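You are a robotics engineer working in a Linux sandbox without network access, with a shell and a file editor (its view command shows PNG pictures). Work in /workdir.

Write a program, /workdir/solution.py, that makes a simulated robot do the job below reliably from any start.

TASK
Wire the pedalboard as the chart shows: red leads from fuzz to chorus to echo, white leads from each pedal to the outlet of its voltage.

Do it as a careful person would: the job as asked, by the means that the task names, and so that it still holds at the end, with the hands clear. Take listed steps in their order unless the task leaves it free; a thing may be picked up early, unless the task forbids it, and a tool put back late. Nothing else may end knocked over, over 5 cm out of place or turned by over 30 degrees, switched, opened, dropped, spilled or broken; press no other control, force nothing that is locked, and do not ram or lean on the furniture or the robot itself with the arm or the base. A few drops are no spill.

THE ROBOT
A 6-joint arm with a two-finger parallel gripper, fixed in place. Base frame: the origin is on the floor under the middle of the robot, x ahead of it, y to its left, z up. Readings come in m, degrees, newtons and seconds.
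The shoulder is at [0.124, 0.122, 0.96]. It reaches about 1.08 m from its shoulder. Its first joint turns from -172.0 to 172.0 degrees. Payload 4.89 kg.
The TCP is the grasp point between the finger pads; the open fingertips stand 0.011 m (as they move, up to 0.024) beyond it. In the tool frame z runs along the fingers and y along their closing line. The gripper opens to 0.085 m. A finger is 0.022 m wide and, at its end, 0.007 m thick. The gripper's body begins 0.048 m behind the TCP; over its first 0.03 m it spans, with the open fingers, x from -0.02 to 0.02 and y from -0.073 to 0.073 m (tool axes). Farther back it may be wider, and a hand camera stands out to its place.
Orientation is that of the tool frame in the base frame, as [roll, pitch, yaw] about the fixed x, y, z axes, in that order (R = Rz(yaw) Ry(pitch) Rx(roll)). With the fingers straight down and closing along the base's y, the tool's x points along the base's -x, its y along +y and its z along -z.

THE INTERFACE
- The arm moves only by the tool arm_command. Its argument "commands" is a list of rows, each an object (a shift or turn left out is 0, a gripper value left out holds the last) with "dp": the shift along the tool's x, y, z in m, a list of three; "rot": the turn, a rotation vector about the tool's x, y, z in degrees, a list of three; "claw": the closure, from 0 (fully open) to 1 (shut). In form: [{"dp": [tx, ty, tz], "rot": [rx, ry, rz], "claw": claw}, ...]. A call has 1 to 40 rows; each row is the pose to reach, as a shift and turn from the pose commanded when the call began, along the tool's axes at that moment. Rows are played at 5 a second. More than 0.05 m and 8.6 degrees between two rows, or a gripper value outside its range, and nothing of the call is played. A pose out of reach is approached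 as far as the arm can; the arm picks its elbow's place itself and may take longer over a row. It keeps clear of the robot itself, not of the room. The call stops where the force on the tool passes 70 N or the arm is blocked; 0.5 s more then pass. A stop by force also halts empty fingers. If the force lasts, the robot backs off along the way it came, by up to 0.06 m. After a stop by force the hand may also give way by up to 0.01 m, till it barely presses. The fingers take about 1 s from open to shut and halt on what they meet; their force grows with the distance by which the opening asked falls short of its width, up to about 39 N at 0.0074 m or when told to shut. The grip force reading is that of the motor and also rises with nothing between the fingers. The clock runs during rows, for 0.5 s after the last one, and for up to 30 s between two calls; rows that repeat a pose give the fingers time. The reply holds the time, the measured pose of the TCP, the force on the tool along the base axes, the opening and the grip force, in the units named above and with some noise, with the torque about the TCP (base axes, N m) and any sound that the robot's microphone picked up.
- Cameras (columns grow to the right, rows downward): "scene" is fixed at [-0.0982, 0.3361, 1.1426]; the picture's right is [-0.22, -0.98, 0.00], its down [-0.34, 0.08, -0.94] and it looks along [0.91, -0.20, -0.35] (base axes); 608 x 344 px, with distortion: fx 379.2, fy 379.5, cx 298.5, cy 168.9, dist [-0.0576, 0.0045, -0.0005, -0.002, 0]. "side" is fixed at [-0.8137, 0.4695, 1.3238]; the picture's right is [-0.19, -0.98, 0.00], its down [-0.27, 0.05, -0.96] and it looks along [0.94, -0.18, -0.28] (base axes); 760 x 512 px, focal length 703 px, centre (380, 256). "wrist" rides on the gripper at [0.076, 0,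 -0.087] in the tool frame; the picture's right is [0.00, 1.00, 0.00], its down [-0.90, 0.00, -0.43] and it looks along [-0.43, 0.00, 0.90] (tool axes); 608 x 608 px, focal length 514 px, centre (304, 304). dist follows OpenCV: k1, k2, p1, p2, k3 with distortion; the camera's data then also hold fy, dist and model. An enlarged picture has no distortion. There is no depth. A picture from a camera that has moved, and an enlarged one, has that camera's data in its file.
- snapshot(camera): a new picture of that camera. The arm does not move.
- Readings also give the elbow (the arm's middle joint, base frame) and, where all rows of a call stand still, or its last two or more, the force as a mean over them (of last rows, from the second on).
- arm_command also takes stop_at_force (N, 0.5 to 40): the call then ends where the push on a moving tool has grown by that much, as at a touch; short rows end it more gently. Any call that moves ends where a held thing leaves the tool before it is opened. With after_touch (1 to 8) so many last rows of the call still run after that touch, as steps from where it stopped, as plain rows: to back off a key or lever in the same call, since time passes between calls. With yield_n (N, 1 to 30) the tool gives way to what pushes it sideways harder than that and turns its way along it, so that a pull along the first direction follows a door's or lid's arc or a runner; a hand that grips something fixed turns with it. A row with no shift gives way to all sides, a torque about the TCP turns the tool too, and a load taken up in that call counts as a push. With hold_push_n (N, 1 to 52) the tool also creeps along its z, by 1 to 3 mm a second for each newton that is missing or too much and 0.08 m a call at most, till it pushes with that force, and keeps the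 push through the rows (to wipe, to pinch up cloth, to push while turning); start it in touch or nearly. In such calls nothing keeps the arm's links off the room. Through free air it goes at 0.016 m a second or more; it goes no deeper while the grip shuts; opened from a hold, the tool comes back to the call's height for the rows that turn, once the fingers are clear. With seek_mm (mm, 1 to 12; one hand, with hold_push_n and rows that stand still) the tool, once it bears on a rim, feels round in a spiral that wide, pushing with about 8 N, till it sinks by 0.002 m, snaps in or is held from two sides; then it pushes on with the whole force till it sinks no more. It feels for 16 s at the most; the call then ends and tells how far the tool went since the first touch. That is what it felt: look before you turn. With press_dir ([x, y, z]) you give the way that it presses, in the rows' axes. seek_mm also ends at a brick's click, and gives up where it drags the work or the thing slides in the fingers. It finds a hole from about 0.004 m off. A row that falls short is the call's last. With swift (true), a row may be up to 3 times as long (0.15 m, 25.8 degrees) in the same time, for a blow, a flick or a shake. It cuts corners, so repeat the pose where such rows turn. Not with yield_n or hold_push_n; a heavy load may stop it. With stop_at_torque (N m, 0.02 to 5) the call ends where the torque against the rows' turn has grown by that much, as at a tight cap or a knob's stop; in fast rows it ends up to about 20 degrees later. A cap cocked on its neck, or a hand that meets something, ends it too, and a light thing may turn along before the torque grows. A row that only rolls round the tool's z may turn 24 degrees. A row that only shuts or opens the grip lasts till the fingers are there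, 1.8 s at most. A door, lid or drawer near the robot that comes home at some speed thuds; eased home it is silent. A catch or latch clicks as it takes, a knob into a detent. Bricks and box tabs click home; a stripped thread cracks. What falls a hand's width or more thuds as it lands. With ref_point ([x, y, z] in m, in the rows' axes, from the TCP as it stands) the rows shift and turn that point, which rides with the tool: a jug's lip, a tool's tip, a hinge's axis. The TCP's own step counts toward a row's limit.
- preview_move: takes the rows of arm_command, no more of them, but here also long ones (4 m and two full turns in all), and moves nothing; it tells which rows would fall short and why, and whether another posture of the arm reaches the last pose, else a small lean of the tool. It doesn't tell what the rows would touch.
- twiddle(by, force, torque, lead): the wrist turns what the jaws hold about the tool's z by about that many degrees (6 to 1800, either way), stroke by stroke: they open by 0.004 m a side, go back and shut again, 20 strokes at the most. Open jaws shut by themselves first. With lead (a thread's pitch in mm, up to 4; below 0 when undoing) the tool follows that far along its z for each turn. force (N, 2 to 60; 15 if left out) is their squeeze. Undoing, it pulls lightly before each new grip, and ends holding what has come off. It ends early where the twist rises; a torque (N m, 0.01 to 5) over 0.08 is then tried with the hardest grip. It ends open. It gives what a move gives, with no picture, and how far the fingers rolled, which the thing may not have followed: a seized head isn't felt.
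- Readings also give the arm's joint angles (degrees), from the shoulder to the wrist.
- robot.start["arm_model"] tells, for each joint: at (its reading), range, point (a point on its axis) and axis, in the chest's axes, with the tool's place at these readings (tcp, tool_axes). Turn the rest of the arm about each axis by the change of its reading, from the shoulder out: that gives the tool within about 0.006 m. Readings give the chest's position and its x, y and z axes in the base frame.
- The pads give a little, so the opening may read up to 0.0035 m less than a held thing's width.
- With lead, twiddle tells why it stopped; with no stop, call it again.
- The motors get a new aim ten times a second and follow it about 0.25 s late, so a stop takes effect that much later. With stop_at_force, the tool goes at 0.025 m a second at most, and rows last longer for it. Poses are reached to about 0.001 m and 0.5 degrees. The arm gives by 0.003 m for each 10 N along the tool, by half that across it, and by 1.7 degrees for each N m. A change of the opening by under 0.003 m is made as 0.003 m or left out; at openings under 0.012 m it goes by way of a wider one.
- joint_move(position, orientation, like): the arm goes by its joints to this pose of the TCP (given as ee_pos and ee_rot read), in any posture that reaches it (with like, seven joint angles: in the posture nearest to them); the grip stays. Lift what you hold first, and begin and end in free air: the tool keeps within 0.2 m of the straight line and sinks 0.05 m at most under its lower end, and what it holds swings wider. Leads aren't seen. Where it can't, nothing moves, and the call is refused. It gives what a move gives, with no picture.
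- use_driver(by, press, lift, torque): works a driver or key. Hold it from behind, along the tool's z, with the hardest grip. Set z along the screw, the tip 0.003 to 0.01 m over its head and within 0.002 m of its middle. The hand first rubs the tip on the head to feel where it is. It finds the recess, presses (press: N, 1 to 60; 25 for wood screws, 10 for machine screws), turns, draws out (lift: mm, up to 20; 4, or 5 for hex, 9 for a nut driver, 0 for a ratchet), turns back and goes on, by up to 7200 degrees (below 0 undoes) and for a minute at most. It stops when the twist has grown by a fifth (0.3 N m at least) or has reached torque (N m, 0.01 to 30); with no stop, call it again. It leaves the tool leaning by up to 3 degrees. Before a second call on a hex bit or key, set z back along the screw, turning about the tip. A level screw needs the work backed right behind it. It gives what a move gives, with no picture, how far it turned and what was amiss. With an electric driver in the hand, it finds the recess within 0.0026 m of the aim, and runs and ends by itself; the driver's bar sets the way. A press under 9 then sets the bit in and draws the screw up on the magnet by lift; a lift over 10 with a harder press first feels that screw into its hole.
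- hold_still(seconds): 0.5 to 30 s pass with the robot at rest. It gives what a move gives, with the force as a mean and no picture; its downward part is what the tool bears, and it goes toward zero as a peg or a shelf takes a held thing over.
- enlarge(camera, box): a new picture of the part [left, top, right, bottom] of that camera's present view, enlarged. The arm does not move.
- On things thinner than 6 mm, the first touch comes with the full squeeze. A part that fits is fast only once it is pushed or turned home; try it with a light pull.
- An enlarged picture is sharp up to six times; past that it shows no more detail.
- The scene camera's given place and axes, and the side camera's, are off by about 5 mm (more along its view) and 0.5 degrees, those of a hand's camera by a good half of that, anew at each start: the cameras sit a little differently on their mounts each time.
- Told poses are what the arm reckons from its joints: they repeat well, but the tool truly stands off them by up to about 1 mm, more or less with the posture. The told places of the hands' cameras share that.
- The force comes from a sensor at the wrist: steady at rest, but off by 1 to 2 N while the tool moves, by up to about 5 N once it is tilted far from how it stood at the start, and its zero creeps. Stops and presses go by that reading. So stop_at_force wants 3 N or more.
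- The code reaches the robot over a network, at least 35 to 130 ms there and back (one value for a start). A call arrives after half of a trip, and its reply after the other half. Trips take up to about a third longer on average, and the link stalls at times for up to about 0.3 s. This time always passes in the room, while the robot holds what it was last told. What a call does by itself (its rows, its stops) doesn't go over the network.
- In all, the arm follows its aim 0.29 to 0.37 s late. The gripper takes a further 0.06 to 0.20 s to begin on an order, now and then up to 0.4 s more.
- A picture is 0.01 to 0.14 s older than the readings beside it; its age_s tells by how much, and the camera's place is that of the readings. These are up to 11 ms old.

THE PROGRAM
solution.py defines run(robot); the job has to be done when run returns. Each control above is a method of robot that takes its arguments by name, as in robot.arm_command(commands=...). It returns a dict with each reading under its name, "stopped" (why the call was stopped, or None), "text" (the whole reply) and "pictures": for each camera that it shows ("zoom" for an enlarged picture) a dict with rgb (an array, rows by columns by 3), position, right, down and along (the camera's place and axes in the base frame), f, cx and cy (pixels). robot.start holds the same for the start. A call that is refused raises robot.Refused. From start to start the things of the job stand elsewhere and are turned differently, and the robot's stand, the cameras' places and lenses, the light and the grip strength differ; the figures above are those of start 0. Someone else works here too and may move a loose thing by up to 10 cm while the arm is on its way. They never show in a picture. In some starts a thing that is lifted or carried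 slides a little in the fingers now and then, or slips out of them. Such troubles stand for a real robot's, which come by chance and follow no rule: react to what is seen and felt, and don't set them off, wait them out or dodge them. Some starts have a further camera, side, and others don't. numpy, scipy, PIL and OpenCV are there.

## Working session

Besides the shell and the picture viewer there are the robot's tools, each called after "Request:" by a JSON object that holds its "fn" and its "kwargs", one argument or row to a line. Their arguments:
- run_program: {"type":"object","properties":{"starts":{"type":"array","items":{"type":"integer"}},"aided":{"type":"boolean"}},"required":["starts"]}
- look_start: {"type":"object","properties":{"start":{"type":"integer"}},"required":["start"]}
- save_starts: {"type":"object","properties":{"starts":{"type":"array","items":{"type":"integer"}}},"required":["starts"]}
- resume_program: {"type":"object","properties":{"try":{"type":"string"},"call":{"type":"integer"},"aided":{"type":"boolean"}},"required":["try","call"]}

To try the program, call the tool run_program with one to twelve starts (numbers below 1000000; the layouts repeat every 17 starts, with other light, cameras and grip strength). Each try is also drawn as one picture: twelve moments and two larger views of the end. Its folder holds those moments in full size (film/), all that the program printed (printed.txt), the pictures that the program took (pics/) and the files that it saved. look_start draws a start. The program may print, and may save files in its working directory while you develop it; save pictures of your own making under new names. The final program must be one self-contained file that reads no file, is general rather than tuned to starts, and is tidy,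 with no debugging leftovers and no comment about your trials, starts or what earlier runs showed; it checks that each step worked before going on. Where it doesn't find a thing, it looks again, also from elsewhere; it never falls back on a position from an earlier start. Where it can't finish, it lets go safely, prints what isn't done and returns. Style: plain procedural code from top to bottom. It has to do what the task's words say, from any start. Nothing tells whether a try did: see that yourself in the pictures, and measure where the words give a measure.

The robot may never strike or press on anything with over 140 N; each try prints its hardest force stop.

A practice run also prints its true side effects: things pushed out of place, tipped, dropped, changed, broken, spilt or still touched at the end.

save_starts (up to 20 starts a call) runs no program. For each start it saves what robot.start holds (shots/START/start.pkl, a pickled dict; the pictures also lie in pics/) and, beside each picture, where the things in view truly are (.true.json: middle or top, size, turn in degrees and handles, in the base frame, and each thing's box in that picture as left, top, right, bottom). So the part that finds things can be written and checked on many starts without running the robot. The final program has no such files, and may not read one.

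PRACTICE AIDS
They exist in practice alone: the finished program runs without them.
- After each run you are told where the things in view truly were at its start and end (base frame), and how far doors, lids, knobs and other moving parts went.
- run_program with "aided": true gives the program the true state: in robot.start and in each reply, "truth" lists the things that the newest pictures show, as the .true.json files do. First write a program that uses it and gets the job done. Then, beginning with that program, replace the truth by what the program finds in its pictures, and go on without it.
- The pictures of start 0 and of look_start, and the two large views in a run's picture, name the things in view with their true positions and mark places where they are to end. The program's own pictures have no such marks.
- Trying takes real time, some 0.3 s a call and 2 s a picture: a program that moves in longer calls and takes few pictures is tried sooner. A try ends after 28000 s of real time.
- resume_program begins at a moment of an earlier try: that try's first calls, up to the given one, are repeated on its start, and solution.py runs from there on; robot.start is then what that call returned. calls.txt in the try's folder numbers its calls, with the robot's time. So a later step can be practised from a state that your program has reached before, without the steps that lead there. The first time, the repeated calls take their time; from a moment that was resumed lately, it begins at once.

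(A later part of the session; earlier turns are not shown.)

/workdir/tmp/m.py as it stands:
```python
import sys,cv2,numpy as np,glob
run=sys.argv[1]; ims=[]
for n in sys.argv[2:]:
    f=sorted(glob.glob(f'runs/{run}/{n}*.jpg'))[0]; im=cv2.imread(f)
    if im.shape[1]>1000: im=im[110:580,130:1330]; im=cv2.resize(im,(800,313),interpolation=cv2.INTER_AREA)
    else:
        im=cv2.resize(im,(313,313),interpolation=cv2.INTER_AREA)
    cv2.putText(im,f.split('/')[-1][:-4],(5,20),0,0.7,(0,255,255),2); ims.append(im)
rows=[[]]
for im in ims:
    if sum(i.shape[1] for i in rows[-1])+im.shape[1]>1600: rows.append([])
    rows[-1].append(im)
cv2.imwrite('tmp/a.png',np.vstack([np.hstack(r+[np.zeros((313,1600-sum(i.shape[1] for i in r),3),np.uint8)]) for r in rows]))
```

View /workdir/tmp/a.png

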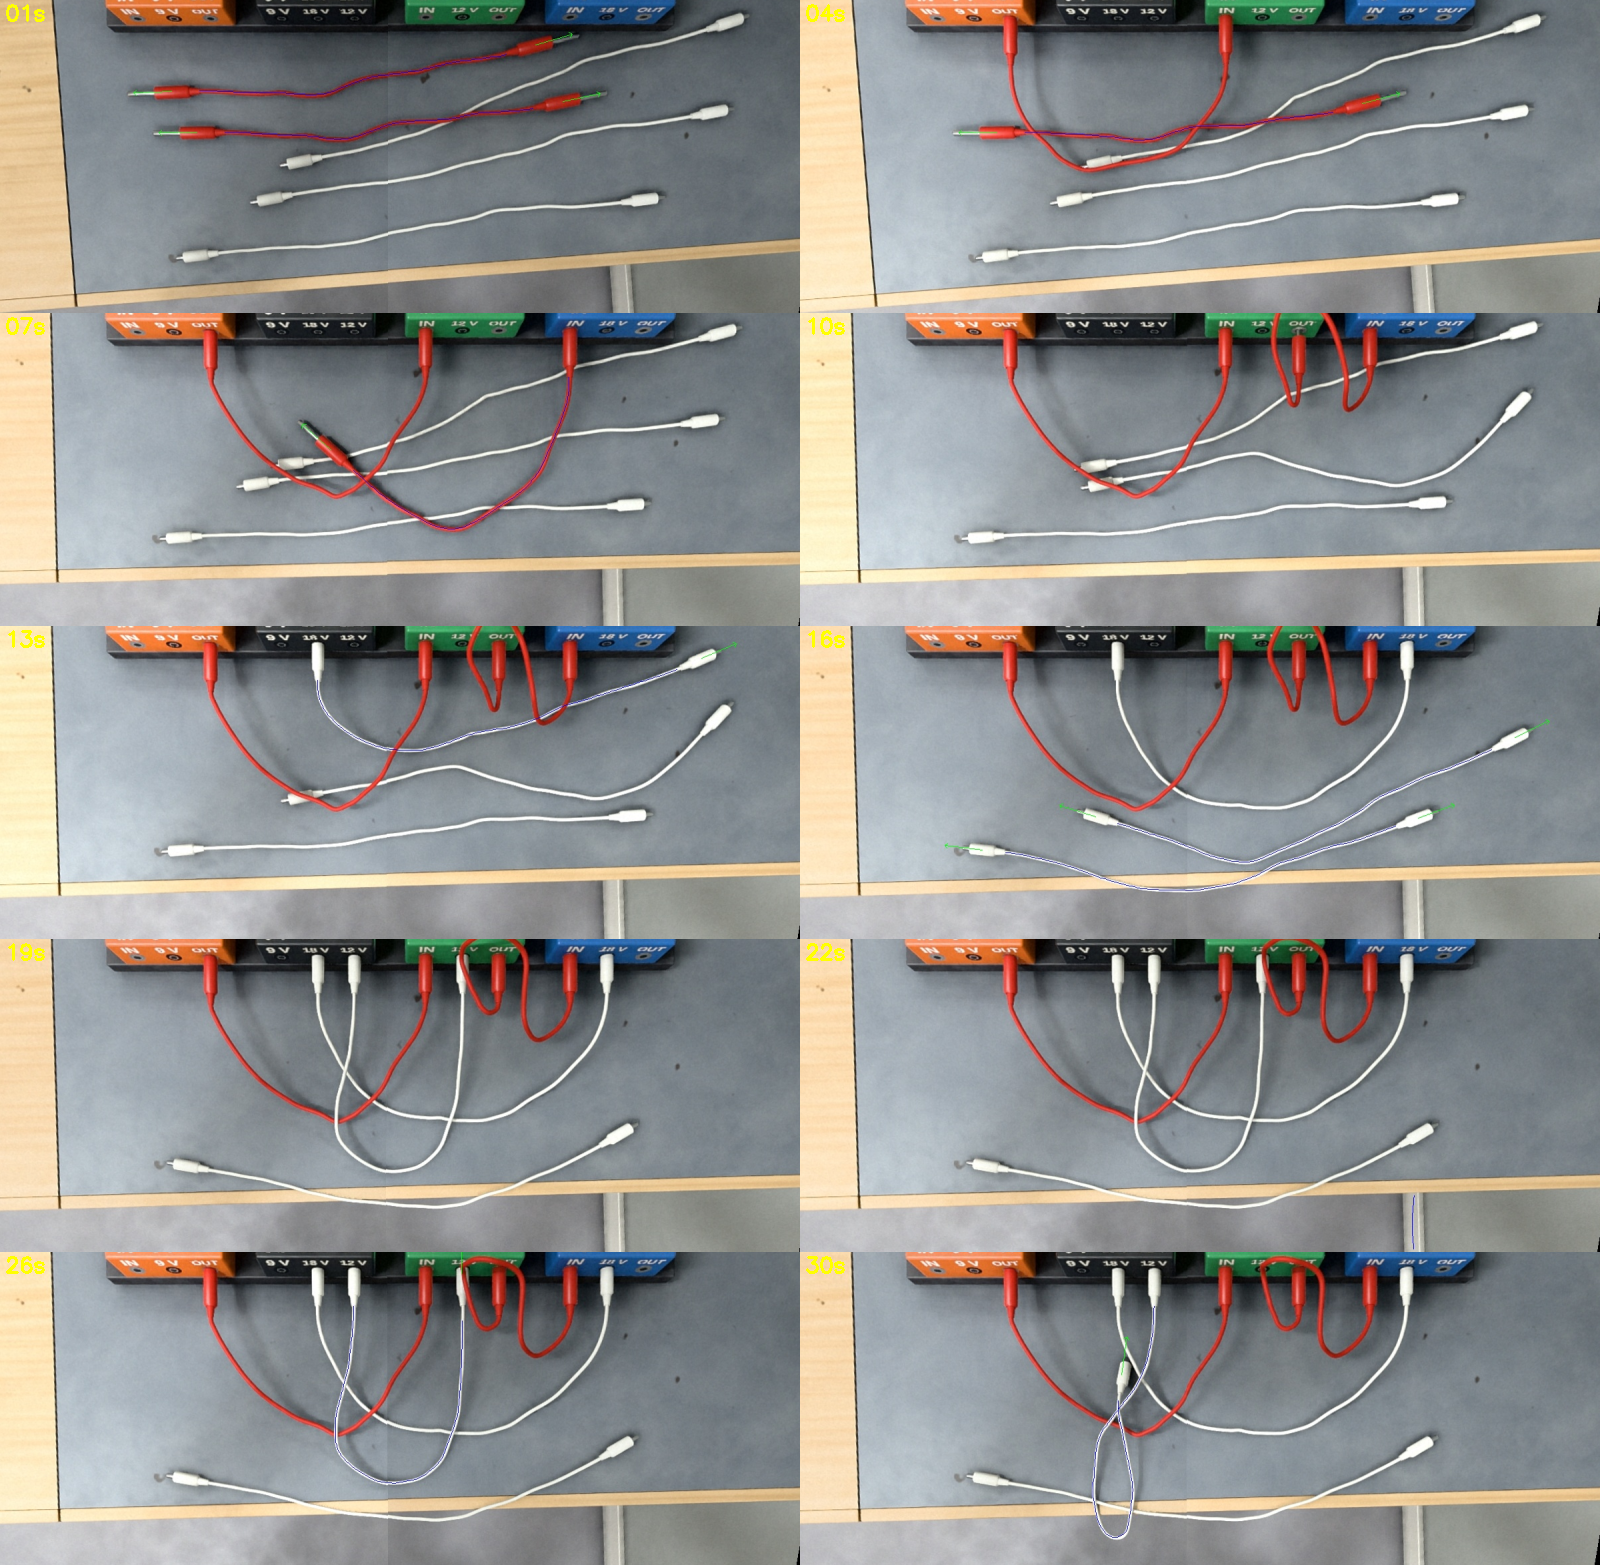

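```bash
cd /workdir && python3 tmp/m.py 012_start23 05s 06s 07s 08s 09s 18c 19c 51c 52c 53c; cp tmp/a.png tmp/b.png; python3 tmp/m.py 012_start19 01s 02s 03s 04s 05s 06s 07s 08s 10s 11s; grep -h -E "SHIFT|   from|bench" runs/012_start19/moves.txt | head -40 | cut -c1-150
```

```text
   bench 0.2 width 0.0124 31.8
2 SHIFT red 114 -56 -59
   from [-75, -122, 24] [-32.   0.   0.] to [-85, -140, 24] [-47.   0.   0.]
   bench 0.5 width 0.0031 31.0
3 SHIFT red 89 -82 -54
   from [-9, -134, 24] [-21.   0.   0.] to [7, -150, 24] [-36.   0.   0.]
   bench 0.7 width 0.004 30.8
4 SHIFT red 101 -98 -51
   from [-10, -147, 24] [-39.   0.   0.] to [-141, -62, 24] [-69.   0.   0.]
   bench 0.5 width 0.0031 31.5
5 SHIFT red 32 -135 -115
   from [32, -135, 24] [-72.   0.   0.] to [-65, -137, 24] [-57.   0.   0.]
   bench 3.1 width 0.0127 31.0
6 SHIFT red -49 -154 -153
   from [-110, -63, 24] [103.   0.   0.] to [-7, -141, 24] [148.   0.   0.]
   bench 0.5 width 0.0031 31.3
7 SHIFT red -74 -152 91
   from [-74, -152, 24] [-46.   0.   0.] to [-230, -162, 24] [-61.   0.   0.]
   bench 1.5 width 0.0127 30.7
   bench 0.1 width 0.0127 30.8
   bench 0.2 width 0.0124 30.9
10 SHIFT red -132 -94 70
   from [-132, -94, 24] [113.   0.   0.] to [-95, -137, 24] [113.   0.   0.]
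   bench -0.0 width 0.0124 30.7
11 SHIFT red -84 -110 61
   from [21, -169, 24] [-73.   0.   0.] to [112, -142, 24] [-58.   0.   0.]
   bench 0.3 width 0.0037 31.0
12 SHIFT red -1 -122 48
   from [-1, -122, 24] [92.  0.  0.] to [70, -100, 24] [136.   0.   0.]
   bench 2.9 width 0.0127 30.8
   bench 0.1 width 0.0127 30.9
   bench 0.1 width 0.0112 30.8
   bench 0.0 width 0.0115 30.8
   bench 0.3 width 0.0115 31.0
17 SHIFT white 73 -181 -138
   from [-39, -143, 24] [-27.   0.   0.] to [-51, -178, 24] [18.  0.  0.]
   bench 0.4 width 0.0025 30.9
18 SHIFT white 59 -141 -90
   from [-29, -161, 24] [-8.  0.  0.] to [-64, -120, 24] [-8.  0.  0.]
the fingers did not come down on the bare bench
```

View /workdir/tmp/b.png

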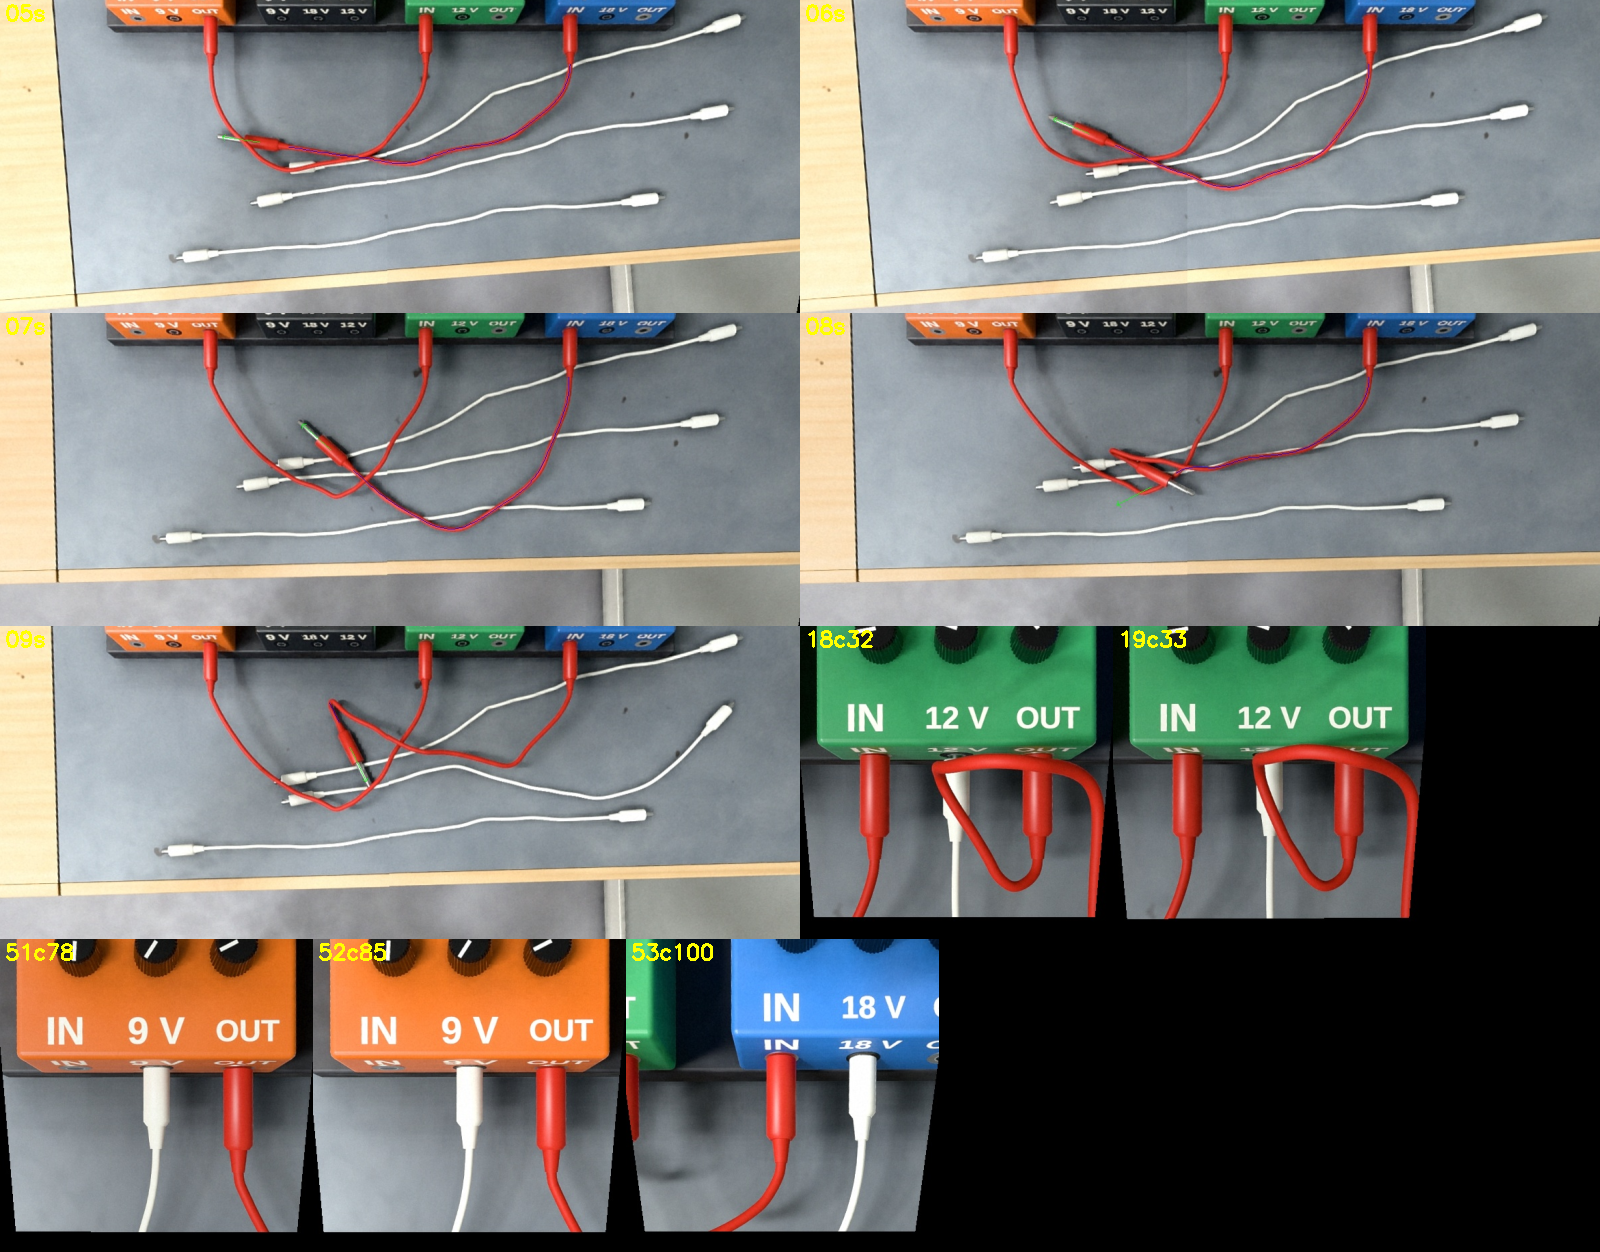

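View /workdir/tmp/a.png

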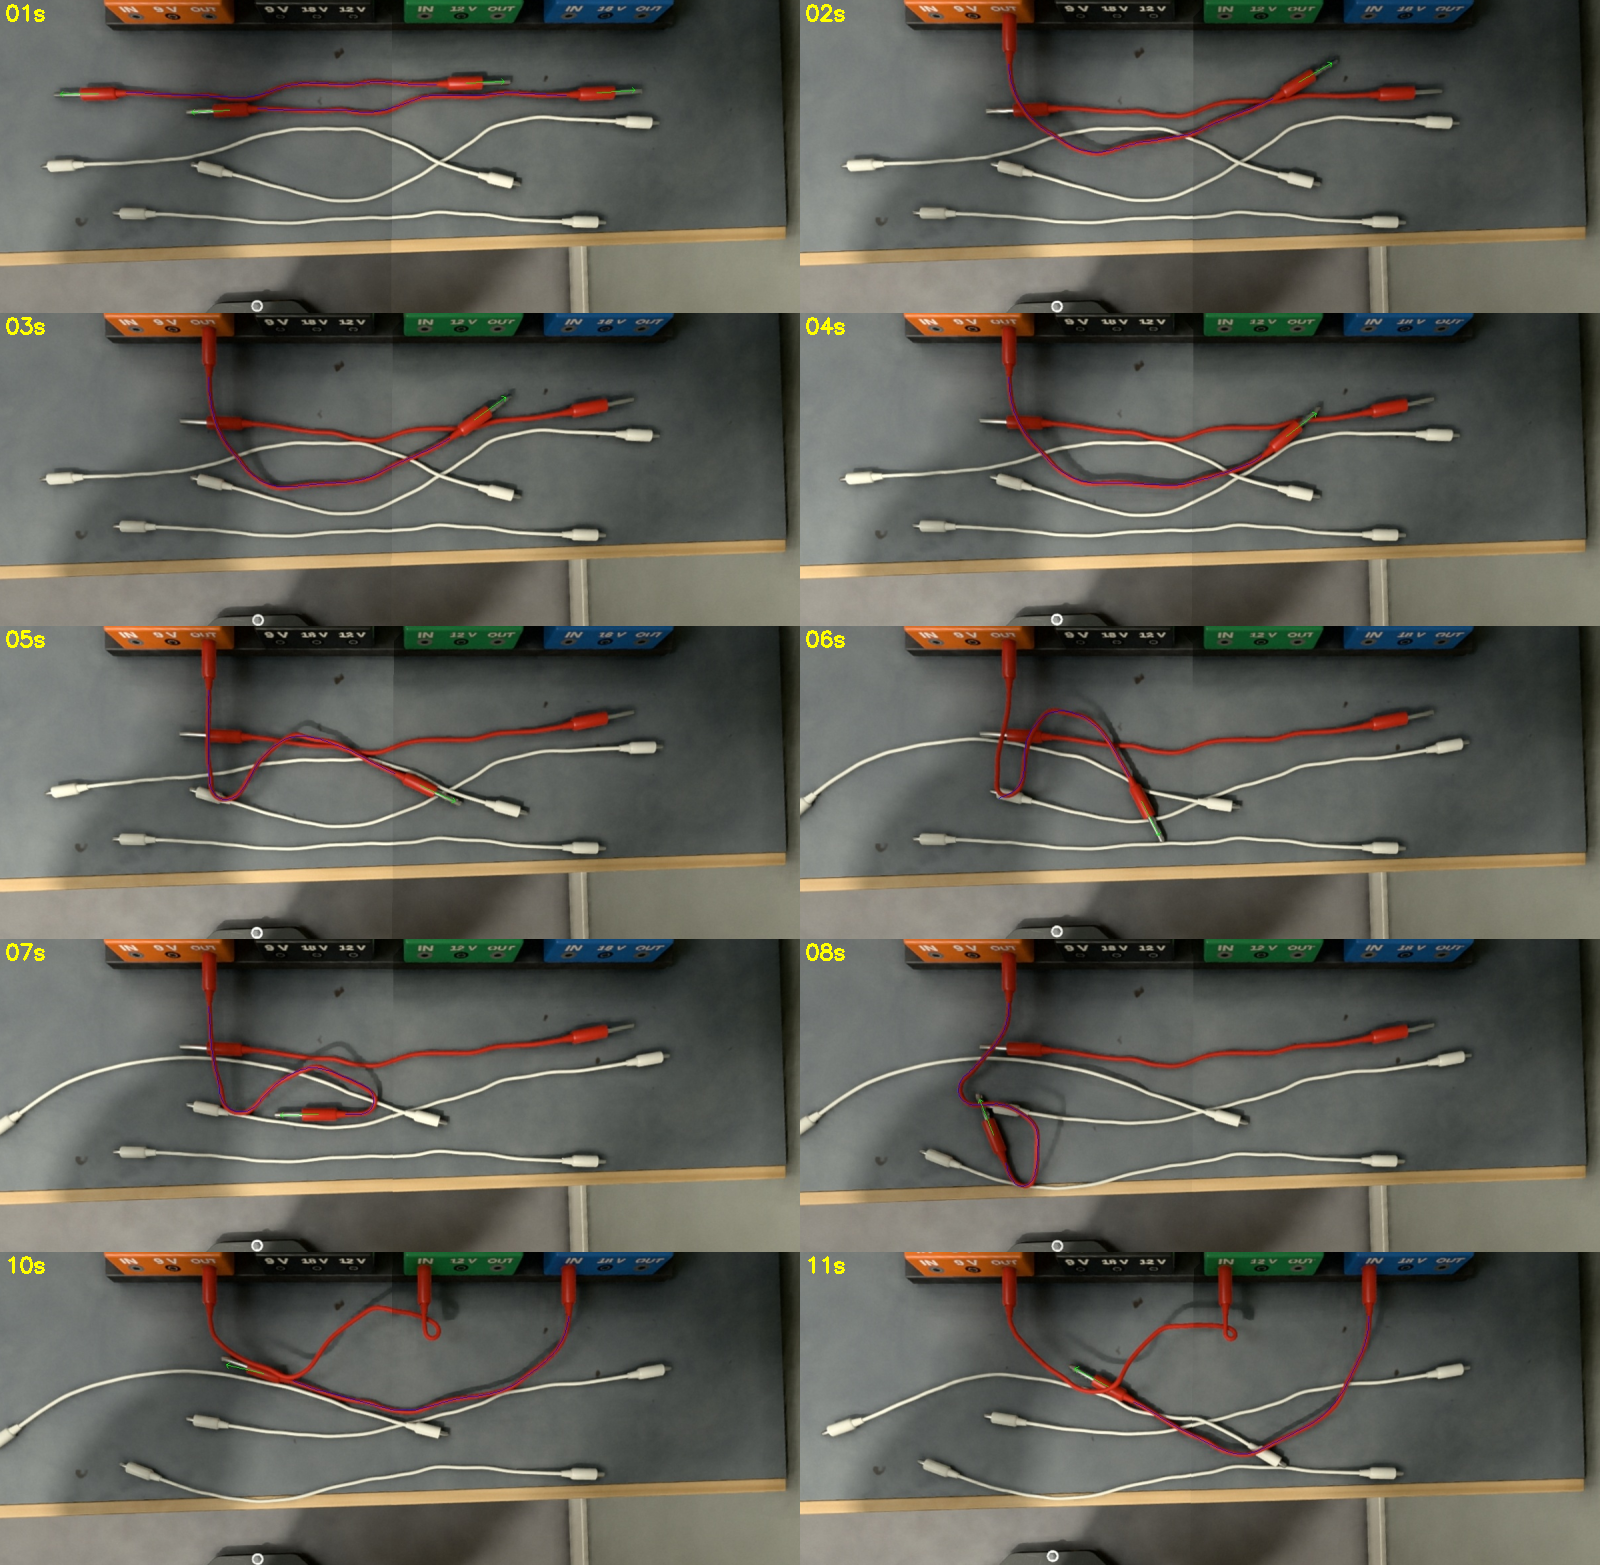

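```bash
cd /workdir && grep -h "pop" runs/010_start*/printed.txt | cut -c1-420; grep -c "heard: pop" runs/01[12]_start*/moves.txt; awk '/^18 PRESS/,/^--- round 19/' runs/012_start23/moves.txt | cut -c1-130 | head -22; awk '/^24 PLUG/,/^--- round 25/' runs/012_start19/moves.txt | cut -c1-130 | sed -n 8,18p;  awk '/^9 PLUG/,/^--- round 10/' runs/012_start24/moves.txt | cut -c1-130 | sed -n 8,18p; awk '/^1 PLUG/,/^--- round 2/' runs/012_start22/moves.txt | cut -c1-130 | sed -n 6,16p
```

```text
-7.5:-9.7(-1,-5) -12.6:-4.1(-1,-3) -15.5:-3.4(-1,-3) -19.6:0.4(-1,-3)* pop -21.7:-2.4(-1,-3) -25.4:-1.4(-1,-3) -28.1:-0.3(0,-1) -30.7:-0.5(0,-0)
1.5:17.3(-3,-0) 1.5:15.3(-4,-1) 1.5:15.2(-4,-1) 1.5:11.1(-3,-2) 1.5:8.9(-4,-2) 1.4:6.4(-2,-2) 1.3:4.0(-2,-2) 1.3:3.9(-2,-2) 1.2:-0.1(-1,-3) 1.2:0.2(-0,-3) 1.2:-3.3(-0,-2) 1.2:-3.3(-0,-2) 1.0:-6.0(-1,-4) 0.7:-6.2(1,-3) -0.5:-6.1(-0,-3) -0.5:-6.0(-1,-3) -1.6:-6.1(-0,-3) -5.1:-2.8(-0,-1) -5.1:-0.0(-0,0) -6.8:1.4(0,0)* pop -6.9:0.7(0,0) -7.6:0.2(-1,0) -7.5:0.3(-1,0) -9.0:-0.6(-0,0) -10.1:-0.7(-0,-0) -10.1:-0.6(-0,-0) -11
-7.1:-9.6(-1,-5) -12.8:-3.3(-0,-3) -15.5:-3.7(-1,-3) -19.0:-0.7(0,-2)* pop -22.1:-2.3(-1,-3) -25.2:-1.1(-2,-1) -28.3:-0.8(0,0) -31.1:-0.6(0,-0)
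0.9:20.5(1,0) 0.8:18.6(0,0) 0.8:16.8(2,-0) 0.8:14.4(1,-0) 0.8:14.3(1,-1) 0.7:10.2(3,-1) 0.6:7.5(2,-1) 0.6:7.3(2,-1) 0.6:3.0(4,-2) 0.6:2.8(4,-2) 0.4:0.2(3,-2) 0.4:-3.6(4,-3) 0.4:-3.9(4,-3) 0.1:-6.0(3,-3) -0.1:-6.1(2,-3) -1.4:-5.7(3,-3) -1.6:-6.1(2,-3) -3.1:-5.7(2,-3) -3.3:-6.0(2,-3) -3.3:-6.0(2,-3) -7.3:1.3(2,-2)* pop -7.6:0.8(1,-3) -7.6:0.9(0,-3) -8.9:-0.1(1,-1) -8.9:-0.0(2,-0) -10.0:-0.6(0,0) -10.3:-0.5(0,-0) -11.3:
runs/011_start17/moves.txt:0
runs/011_start18/moves.txt:0
runs/011_start20/moves.txt:0
runs/011_start29/moves.txt:0
runs/012_start19/moves.txt:0
runs/012_start21/moves.txt:0
runs/012_start22/moves.txt:0
runs/012_start23/moves.txt:2
runs/012_start24/moves.txt:0
runs/012_start37/moves.txt:0
18 PRESS ('chorus', 0) 0.008201343684253284
834.8 [ 71.  -27.1  99.5] [43.7  3.2  0.1] F[-0.3  1.   1.1] w0.0226 [] 
837.9 [ 71.  -27.   60.3] [43.2  3.1  0.2] F[0.3 0.4 0.3] w0.0226 [] 
839.8 [ 70.9 -26.9  60.3] [43.3  2.8 -0.1] F[-0.   0.6 -0.5] w0.0111 [] 
842.6 [ 70.7 -24.3  60.4] [43.5  2.6 -0. ] F[-0.2 -1.3  1.2] w0.0111 [] stopped in row 11: the force on the tool changed by as muc
843.4 [ 70.7 -24.3  60.4] [43.5  2.6 -0. ] F[ 0.5 -1.   2. ] w0.0111 [] 
    at -5.5 [-0.3  0.1] NO SNAP Fmax 22
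845.9 [ 70.8 -30.7  60.3] [43.2  2.8  0.1] F[-2.4  0.8  0.8] w0.0111 [] 
849.6 [ 70.9 -24.2  60.2] [43.4  2.5  0.3] F[-2.4 -2.3  1.6] w0.0111 [] stopped in row 15: the force on the tool changed by as muc
850.5 [ 70.7 -24.3  60.1] [43.3  2.5  0.2] F[-0.2  0.6 -0.4] w0.0111 [] 
    at -5.5 [-0.3 -0.2] NO SNAP Fmax 22
851.9 [ 70.7 -24.3  60.2] [43.3  2.8 -0.2] F[ 0.4  0.7 -0.1] w0.0218 [] 
854.6 [ 70.9 -24.1 110.1] [43.3  2.9 -0.2] F[-0.8  0.2 -0.5] w0.0218 [] 
  gaps [-0.6, 0.9, 1.0, -0.3, 9.3, 8.2]
855.5 [ 71.4 -24.6 149.1] [43.3  2.8 -0.2] F[-0.4  0.5 -0.4] w0.0218 [] 
858.8 [ -12.3 -178.7  496.8] [43.  -9.8  7.8] F[ 0.5  0.4 -0.2] w0.0851 [] 
860.7 [  13.4 -178.3  497.1] [ 43.3 -10.2  -7.4] F[-0.8 -0.2  0. ] w0.0851 [] 
  board [-0.   0.2] -0.08
--- round 19 t=860.7
1067.0 [ 70.8 -43.7  82.5] [43.4  2.9 -0.2] F[-1.2  0.5  0.1] w0.0112 [] 
1069.1 [ 71.3 -38.3  61.1] [43.3  3.3  0.1] F[-0.8  0.8 -0.3] w0.0112 [] 
1071.8 [ 71.1 -21.6  60. ] [43.8  2.8 -0.1] F[-0.8 -0.4 -0.3] w0.0112 [] 
1074.3 [ 71.3 -20.8  60.3] [43.7  1.8  0. ] F[-0.7 -0.   0. ] w0.0112 [] stopped in row 10: the force on the tool changed by as mu
     1074.3 71 -21 60 w 0.0112 [] in row 10: the force on the tool changed b
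1075.2 [ 71.3 -20.8  60.4] [43.7  1.8  0. ] F[-0.8 -0.  -0.1] w0.0112 [] 
    at -3.4 [ 0.3 -0.3] NO SNAP Fmax 1
1076.7 [ 71.3 -20.8  60.4] [43.7  1.8  0. ] F[-0.6 -0.2 -0.1] w0.0217 [] 
1079.3 [ 71.1 -21.3 110.1] [43.7  1.8  0. ] F[-1.1  0.3 -0.5] w0.0217 [] 
1080.4 [ 71.  -21.2 150.1] [43.7  1.8  0. ] F[-0.3  0.3 -0.3] w0.0217 [] 
1083.7 [ -13.3 -178.5  497. ] [43.1 -9.9  7.3] F[-0.3  0.8 -0.5] w0.0849 [] 
424.6 [107.6 -63.8  81.7] [43.6  2.8  0.3] F[-0.4  0.1  0.2] w0.0129 [] 
426.6 [106.8 -57.1  60.1] [43.6  3.  -0.1] F[-0.1 -0.4  0.7] w0.0129 [] 
429.3 [107.  -42.8  60.5] [43.6  3.1 -0.1] F[-0.1 -0.4 -0.4] w0.0129 [] stopped in row 11: the force on the tool changed by as muc
     429.3 107 -43 61 w 0.0129 [] in row 11: the force on the tool changed b
431.6 [107.3 -42.5  60.5] [44.1  3.2 -0.1] F[-0.7 -1.3  1.6] w0.0129 [] stopped in row 9: the force on the tool changed by as much
     431.6 107 -43 61 w 0.0129 [] in row 9: the force on the tool changed by
432.5 [107.3 -42.5  60.5] [44.1  3.2 -0.1] F[-0.5 -0.8  1.7] w0.0129 [] 
    at -26.3 [0.3 0.6] NO SNAP Fmax 2
433.8 [107.6 -42.6  59.6] [44.1  3.2 -0.1] F[ 0.  -0.1  0.4] w0.0245 [] 
436.4 [106.8 -41.8 110.6] [44.1  3.2 -0.1] F[-0.4 -0.  -0.1] w0.0245 [] 
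437.3 [107.7 -42.6 149.5] [44.1  3.2 -0.1] F[-0.1  0.1  0.1] w0.0245 [] 
59.1 [187.3 -75.7  24.8] [-45.3   2.7   0.2] F[-0.3  0.2 -0.2] w0.0124 [] 
   bench -0.0 width 0.0124 23.8
69.5 [ 35.4 -64.1  82.5] [51.5  3.  -0.2] F[-0.5  0.1 -0.5] w0.0124 [] 
71.6 [ 34.8 -58.2  59.7] [51.5  3.  -0.2] F[-0.4 -0.2 -0.2] w0.0124 [] 
74.4 [ 34.7 -44.   58.4] [51.5  2.4  0.5] F[-0.2  0.1 -0.8] w0.0124 [] stopped in row 11: the force on the tool changed by as much
     74.4 35 -44 58 w 0.0124 [] in row 11: the force on the tool changed b
80.1 [ 34.8 -26.4  58.9] [51.6  1.9  0.3] F[-0.1 -0.1 -3.4] w0.0124 [] stopped in row 26: the force on the tool changed by as much
     80.1 35 -26 59 w 0.0124 [] in row 26: the force on the tool changed b
81.0 [ 34.9 -26.6  58.9] [51.6  2.3  0.4] F[ 0.2  0.3 -3.7] w0.0124 [] 
    at -9.4 [-0.1 -0.5] NO SNAP Fmax 4
82.3 [ 35.2 -26.3  60.2] [51.6  2.8  0.4] F[-0.2 -0.5 -0.5] w0.0232 [] 
```

```bash
cd /workdir && python3 - <<'EOF'
import cv2,glob,numpy as np
L=[('012_start22','01h'),('012_start22','03h'),('012_start37','01h'),('012_start37','03h'),('012_start24','09h'),('012_start24','11h'),('012_start24','18h'),('012_start24','20h'),('012_start19','24h'),('012_start23','44h'),('012_start23','48h'),('012_start23','32h')]
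ims=[]
for r,n in L:
    f=glob.glob(f'runs/{r}/{n}*.jpg')[0]; im=cv2.imread(f)[130:520,170:436].copy(); cv2.putText(im,r[-2:]+' '+n,(5,20),0,0.7,(0,255,255),2); ims.append(im)
cv2.imwrite('tmp/a.png',np.vstack([np.hstack(ims[:6]),np.hstack(ims[6:])]))
EOF
```

```text
(no output)
```

View /workdir/tmp/a.png

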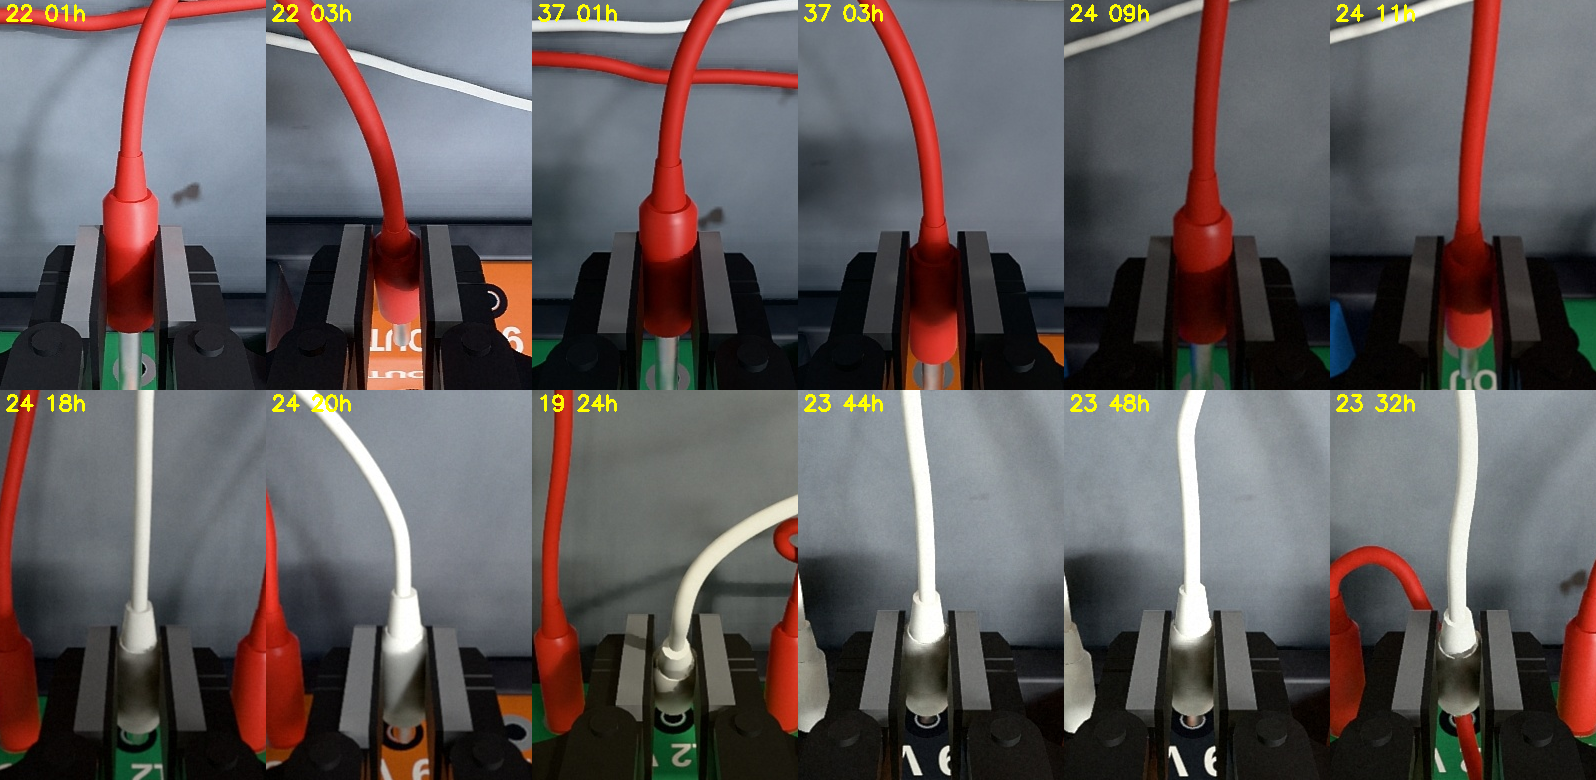

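```bash
cd /workdir && wc -l src/*.py && cat build.sh && cat src/p1_core.py src/p2_arm.py
```

```text
  128 src/p1_core.py
  129 src/p2_arm.py
  194 src/p3_board.py
  210 src/p4_leads.py
   93 src/p5_look.py
  295 src/p6_hand.py
   97 src/p7_run.py
 1146 total
#!/bin/bash
cd /workdir; cat src/p[1-9]_*.py > solution.py; [ "$1" = dev ] && cat tmp/dev.py >> solution.py; python3 -c "import ast;ast.parse(open('solution.py').read())"; wc -l solution.py
"""Wire a pedalboard: two red patch leads from pedal to pedal, three white leads to the power supply."""
import itertools
from types import SimpleNamespace as Record

import cv2
import numpy as np
from scipy import ndimage
from scipy.optimize import least_squares
from scipy.spatial.transform import Rotation

UP = np.array([0.0, 0.0, 1.0])
BENCH_HEIGHT = 0.74
CAMERA_IN_TOOL = np.array([0.076, 0.0, -0.087])
FINGER_TIP, FINGER_HALF, FINGER_THICKNESS = 0.024, 0.011, 0.007
STIFFNESS = 3300.0
CARRY_HEIGHT, ARCH_HEIGHT = 0.058, 0.18
SWING = 7.5
DROOP = 0.12

# The pedalboard, in its own frame: x along the row of boxes from fuzz to echo, y into the
# boxes from the mouths of the jacks, z up from the bench.
BOXES = {"fuzz": -0.213, "supply": -0.071, "chorus": 0.071, "echo": 0.213}
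JACK_PITCH = 0.036
JACK_HEIGHT = 0.041
BOX_TOP = 0.066
JACKS = [(box, k) for box in BOXES for k in (-1, 0, 1)]

# The leads. Places on a plug count from the middle of its body toward its tip; back is where the
# cable leaves it, and length is that of the cable between the two plugs. A plug enters its jack
# lightly till it is catch short of home, and bears on the jack's end from the force firm on.
LEADS = {
    "red": Record(count=2, radius=0.0065, half=0.018, back=0.029, pin=0.029, cable=0.0023, length=0.333,
                  catch=0.012, firm=12.0),
    "white": Record(count=3, radius=0.0057, half=0.013, back=0.024, pin=0.0085, cable=0.0018, length=0.431,
                    catch=0.0045, firm=9.0),
}


# ---------------------------------------------------------------- geometry and pictures

def heading(yaw):
    return np.array([np.cos(np.radians(yaw)), np.sin(np.radians(yaw)), 0.0])


def wrap(angle):
    return (angle + 180.0) % 360.0 - 180.0


def tool_axes(angles):
    """Tool frame for (yaw, pitch, roll): the camera looks toward yaw, pitch leans the fingers that way."""
    yaw, pitch, roll = angles
    return Rotation.from_euler("ZXY", [yaw, roll, -pitch], degrees=True).as_matrix() * [-1, 1, -1]


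def board_axes(board):
    return np.column_stack([heading(board.yaw - 90), heading(board.yaw), UP])


def from_board(board, points):
    return np.asarray(points, float) @ board_axes(board).T + board.origin


def to_board(board, points):
    return (np.asarray(points, float) - board.origin) @ board_axes(board)


def jack_place(jack):
    return np.array([BOXES[jack[0]] + jack[1] * JACK_PITCH, 0.0, JACK_HEIGHT])


def make_view(picture, mount=np.zeros(6)):
    """A picture with its camera; mount is the camera's shift and turn from its told place."""
    axes = np.column_stack([picture["right"], picture["down"], picture["along"]])
    return Record(picture=picture, rgb=np.ascontiguousarray(picture["rgb"]),
                  position=np.asarray(picture["position"]) + axes @ mount[:3],
                  axes=axes @ Rotation.from_rotvec(mount[3:]).as_matrix(),
                  f=picture["f"], centre=np.array([picture["cx"], picture["cy"]]) - 0.5,
                  k1=picture["dist"][0] if "dist" in picture else 0.0)


def project(view, points):
    local = (np.asarray(points, float) - view.position) @ view.axes
    flat = np.clip(local[..., :2] / np.maximum(local[..., 2:], 1e-6), -1.5, 1.5)
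    return view.centre + view.f * flat * (1 + view.k1 * (flat ** 2).sum(-1, keepdims=True))


def sample(image, pixels):
    """The image at these pixel places, 0 outside it."""
    pixels = np.asarray(pixels, np.float32)
    rows = pixels.reshape(-1, pixels.shape[-2], 2)
    values = np.concatenate([cv2.remap(image, rows[i:i + 30000], None, cv2.INTER_LINEAR)
                             for i in range(0, len(rows), 30000)])
    return values.reshape(pixels.shape[:-1] + image.shape[2:])


def plane(origin, first, second, columns, rows):
    return origin + np.asarray(columns)[None, :, None] * first + np.asarray(rows)[:, None, None] * second


def pedal_colours(rgb):
    hue, sat, val = cv2.split(cv2.cvtColor(rgb, cv2.COLOR_RGB2HSV))
    masks = [(hue >= 5) & (hue <= 18) & (sat > 150), (hue >= 55) & (hue <= 88) & (sat > 80),
             (hue >= 98) & (hue <= 118) & (sat > 155)]
    return (np.dstack(masks) & (val > 45)[..., None]).astype(np.float32)


def find_board_roughly(views):
    """The board whose orange, green and blue tops best fit all the views, or None."""
    cell = 0.005
    xs, ys = np.arange(-0.2, 1.4, cell), np.arange(-1.2, 1.2, cell)
    grid = plane(UP * (BENCH_HEIGHT + BOX_TOP - 0.01), np.eye(3)[0], np.eye(3)[1], xs, ys)
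    colour = np.zeros(grid.shape, np.float32)
    for view in views:
        pixels = project(view, grid)
        tops = cv2.GaussianBlur(sample(pedal_colours(view.rgb), pixels), (0, 0), 5)
        colour += tops - 0.6 * cv2.GaussianBlur(tops, (0, 0), 12)
    best = Record(score=0.0)
    for yaw in np.arange(-120.0, 120.0, 1.5):
        fits = []
        for k, box in enumerate(("fuzz", "chorus", "echo")):
            shift = (heading(yaw - 90) * BOXES[box] + heading(yaw) * 0.06)[:2] / cell
            fits.append(cv2.warpAffine(np.ascontiguousarray(colour[..., k]), np.c_[np.eye(2), -shift],
                                       (len(xs), len(ys))))
        score = np.cbrt(np.prod(np.maximum(fits, 0), axis=0))
        row, column = np.unravel_index(score.argmax(), score.shape)
        if score[row, column] > best.score:
            best = Record(score=score[row, column], yaw=yaw, origin=np.array([xs[column], ys[row], BENCH_HEIGHT]))
    return best if best.score > 0.2 else None


# ---------------------------------------------------------------- the arm

class Trouble(Exception):
    """A step did not work out; the caller may look again and retry."""


def arm_pose(model, joints):
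    """Place and axes of the tool at these joint angles, and how the joints move it."""
    turn, shift, axes, points = np.eye(3), np.zeros(3), [], []
    for angle, zero, point, axis in zip(joints, model["at"], model["point"], model["axis"]):
        axes.append(turn @ axis)
        points.append(turn @ point + shift)
        turn = turn @ cv2.Rodrigues(np.radians(angle - zero) * np.array(axis, float))[0]
        shift = points[-1] - turn @ point
    place = turn @ model["tcp"] + shift
    rates = np.vstack([np.cross(axes, place - np.array(points)).T, np.array(axes).T])
    return place + model["chest"], turn @ np.array(model["tool_axes"]).T, rates


def reachable(job, place, angles):
    """Whether the arm takes this pose in its usual posture, well within its joints' ranges."""
    model = job.model
    bearing = np.degrees(np.arctan2(place[1], place[0]))
    joints = np.array([bearing - 15, 15, 0, 100, 115, 90, bearing - 15 - angles[0]], float)
    axes = tool_axes(angles)
    for _ in range(25):
        now, now_axes, rates = arm_pose(model, joints)
        miss = np.r_[place - now, cv2.Rodrigues(axes @ now_axes.T)[0].ravel()]
        if np.linalg.norm(miss) < 1e-3:
            low, high = np.array(model["range"], float).T
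            spare = np.array([4, 4, -1, 4, 4, 4, 3])
            return bool(np.all((joints > low + spare) & (joints < high - spare)) and joints[3] > 16 and 25 < joints[5] < 155)
        step = np.degrees(rates.T @ np.linalg.solve(rates @ rates.T + 1e-4 * np.eye(6), miss))
        joints += step * min(1.0, 25 / np.abs(step).max())
    return False


def note(job, reply):
    job.reply = reply
    job.snap |= any(line.startswith("heard") and "snap" in line for line in reply.get("text", "").splitlines())
    job.place = np.array(reply["ee_pos"], float)
    job.axes = Rotation.from_euler("xyz", reply["ee_rot"], degrees=True).as_matrix()
    yaw, roll, pitch = Rotation.from_matrix(job.axes * [-1, 1, -1]).as_euler("ZXY", degrees=True)
    wrist = reply["joint angles"][0] - reply["joint angles"][6]
    job.angles = np.array([wrist + wrap(yaw - wrist), -pitch, roll])
    return reply


def move(job, *poses, step=0.04, opening=None, settle=0, **options):
    """Go through the poses (place, angles) in straight lines. Returns why it stopped early, or None."""
    path, last = [], (job.place, job.angles)
    for place, angles in poses:
        place, angles = np.array(place, float), np.array(angles, float)
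        count = int(max(np.linalg.norm(place - last[0]) / step, np.abs(angles - last[1]).sum() / 7.5)) + 1
        path += [(last[0] + (place - last[0]) * k / count, last[1] + (angles - last[1]) * k / count)
                 for k in range(1, count + 1)]
        last = (place, angles)
    path += [last] * settle
    origin, axes = job.place, job.axes
    for first in range(0, len(path), 36):
        part = path[first:first + 36]
        rows = [{"dp": (axes.T @ (place - origin)).tolist(),
                 "rot": Rotation.from_matrix(axes.T @ tool_axes(angles)).as_rotvec(degrees=True).tolist()}
                for place, angles in part]
        if opening is not None:
            rows = [dict(row, claw=1 - opening / 0.085) for row in rows]
        stopped = note(job, job.robot.arm_command(commands=rows, **options))["stopped"]
        if stopped:
            return stopped
        origin, axes = part[-1][0], tool_axes(part[-1][1])
    return None


def travel(job, pose, opening=None, height=0.15):
    """Take the empty hand to a pose, over everything on the bench."""
    place, angles = pose
    level = BENCH_HEIGHT + height
    ways = [(job.place + UP * (level - job.place[2]), job.angles)] if job.place[2] < level - 0.005 else []
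    if ways and move(job, *ways):
        raise Trouble("the hand met something on its way up")
    ways = [(place + UP * (level - place[2]), angles)] if place[2] < level - 0.005 else []
    if move(job, *ways, pose, opening=opening, settle=3):
        raise Trouble("the hand met something on its way")


def look(job, box=None):
    if box is None:
        return make_view(job.robot.snapshot(camera="wrist")["pictures"]["wrist"], job.mount)
    return make_view(job.robot.enlarge(camera="wrist", box=list(box))["pictures"]["zoom"], job.mount)


def camera_pose(target, distance, yaw, pitch, raised=0.0):
    """Tool pose from which the hand camera sees target, so many degrees above the middle of its picture."""
    axes = tool_axes((yaw, pitch, 0))
    slant = np.radians(25.5 - raised)
    sight = axes @ [-np.sin(slant), 0, np.cos(slant)]
    return target - distance * sight - axes @ CAMERA_IN_TOOL, np.array([yaw, pitch, 0.0])


def swung(pose, axis, angle):
    """The pose after turning the hand about its camera."""
    place, angles = pose
    before = tool_axes(angles)
    after = Rotation.from_rotvec(axis * angle, degrees=True).as_matrix() @ before
    yaw, roll, pitch = Rotation.from_matrix(after * [-1, 1, -1]).as_euler("ZXY", degrees=True)
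    return place + (before - after) @ CAMERA_IN_TOOL, np.array([angles[0] + wrap(yaw - angles[0]), -pitch, roll])


def overhead_pose(job, board, front):
    """A pose high over the bench that shows the strip so far before the board, with room to swing."""
    target = from_board(board, [0, -front, 0])
    for _ in range(12):
        for pitch in (-10, -3, 4, 11):
            pose = camera_pose(target, 0.6, board.yaw, pitch, 8)
            if all(reachable(job, *swung(pose, heading(board.yaw), angle)) for angle in (-SWING, SWING)):
                return pose
        target = target * [0.94, 0.94, 1]
    raise Trouble("no view of the bench is within reach")


def new_job(robot):
    start = robot.start
    job = Record(robot=robot, model=dict(start["arm_model"], chest=np.array(start["chest position"], float)),
                 mount=np.zeros(6), board=None, tops=None, wires=[], seated={}, unsnapped={}, ghosts=[], spoilt=[],
                 held=None, snap=False, stalls=0, snags=0, misses=0)
    note(job, start)
    return job
```

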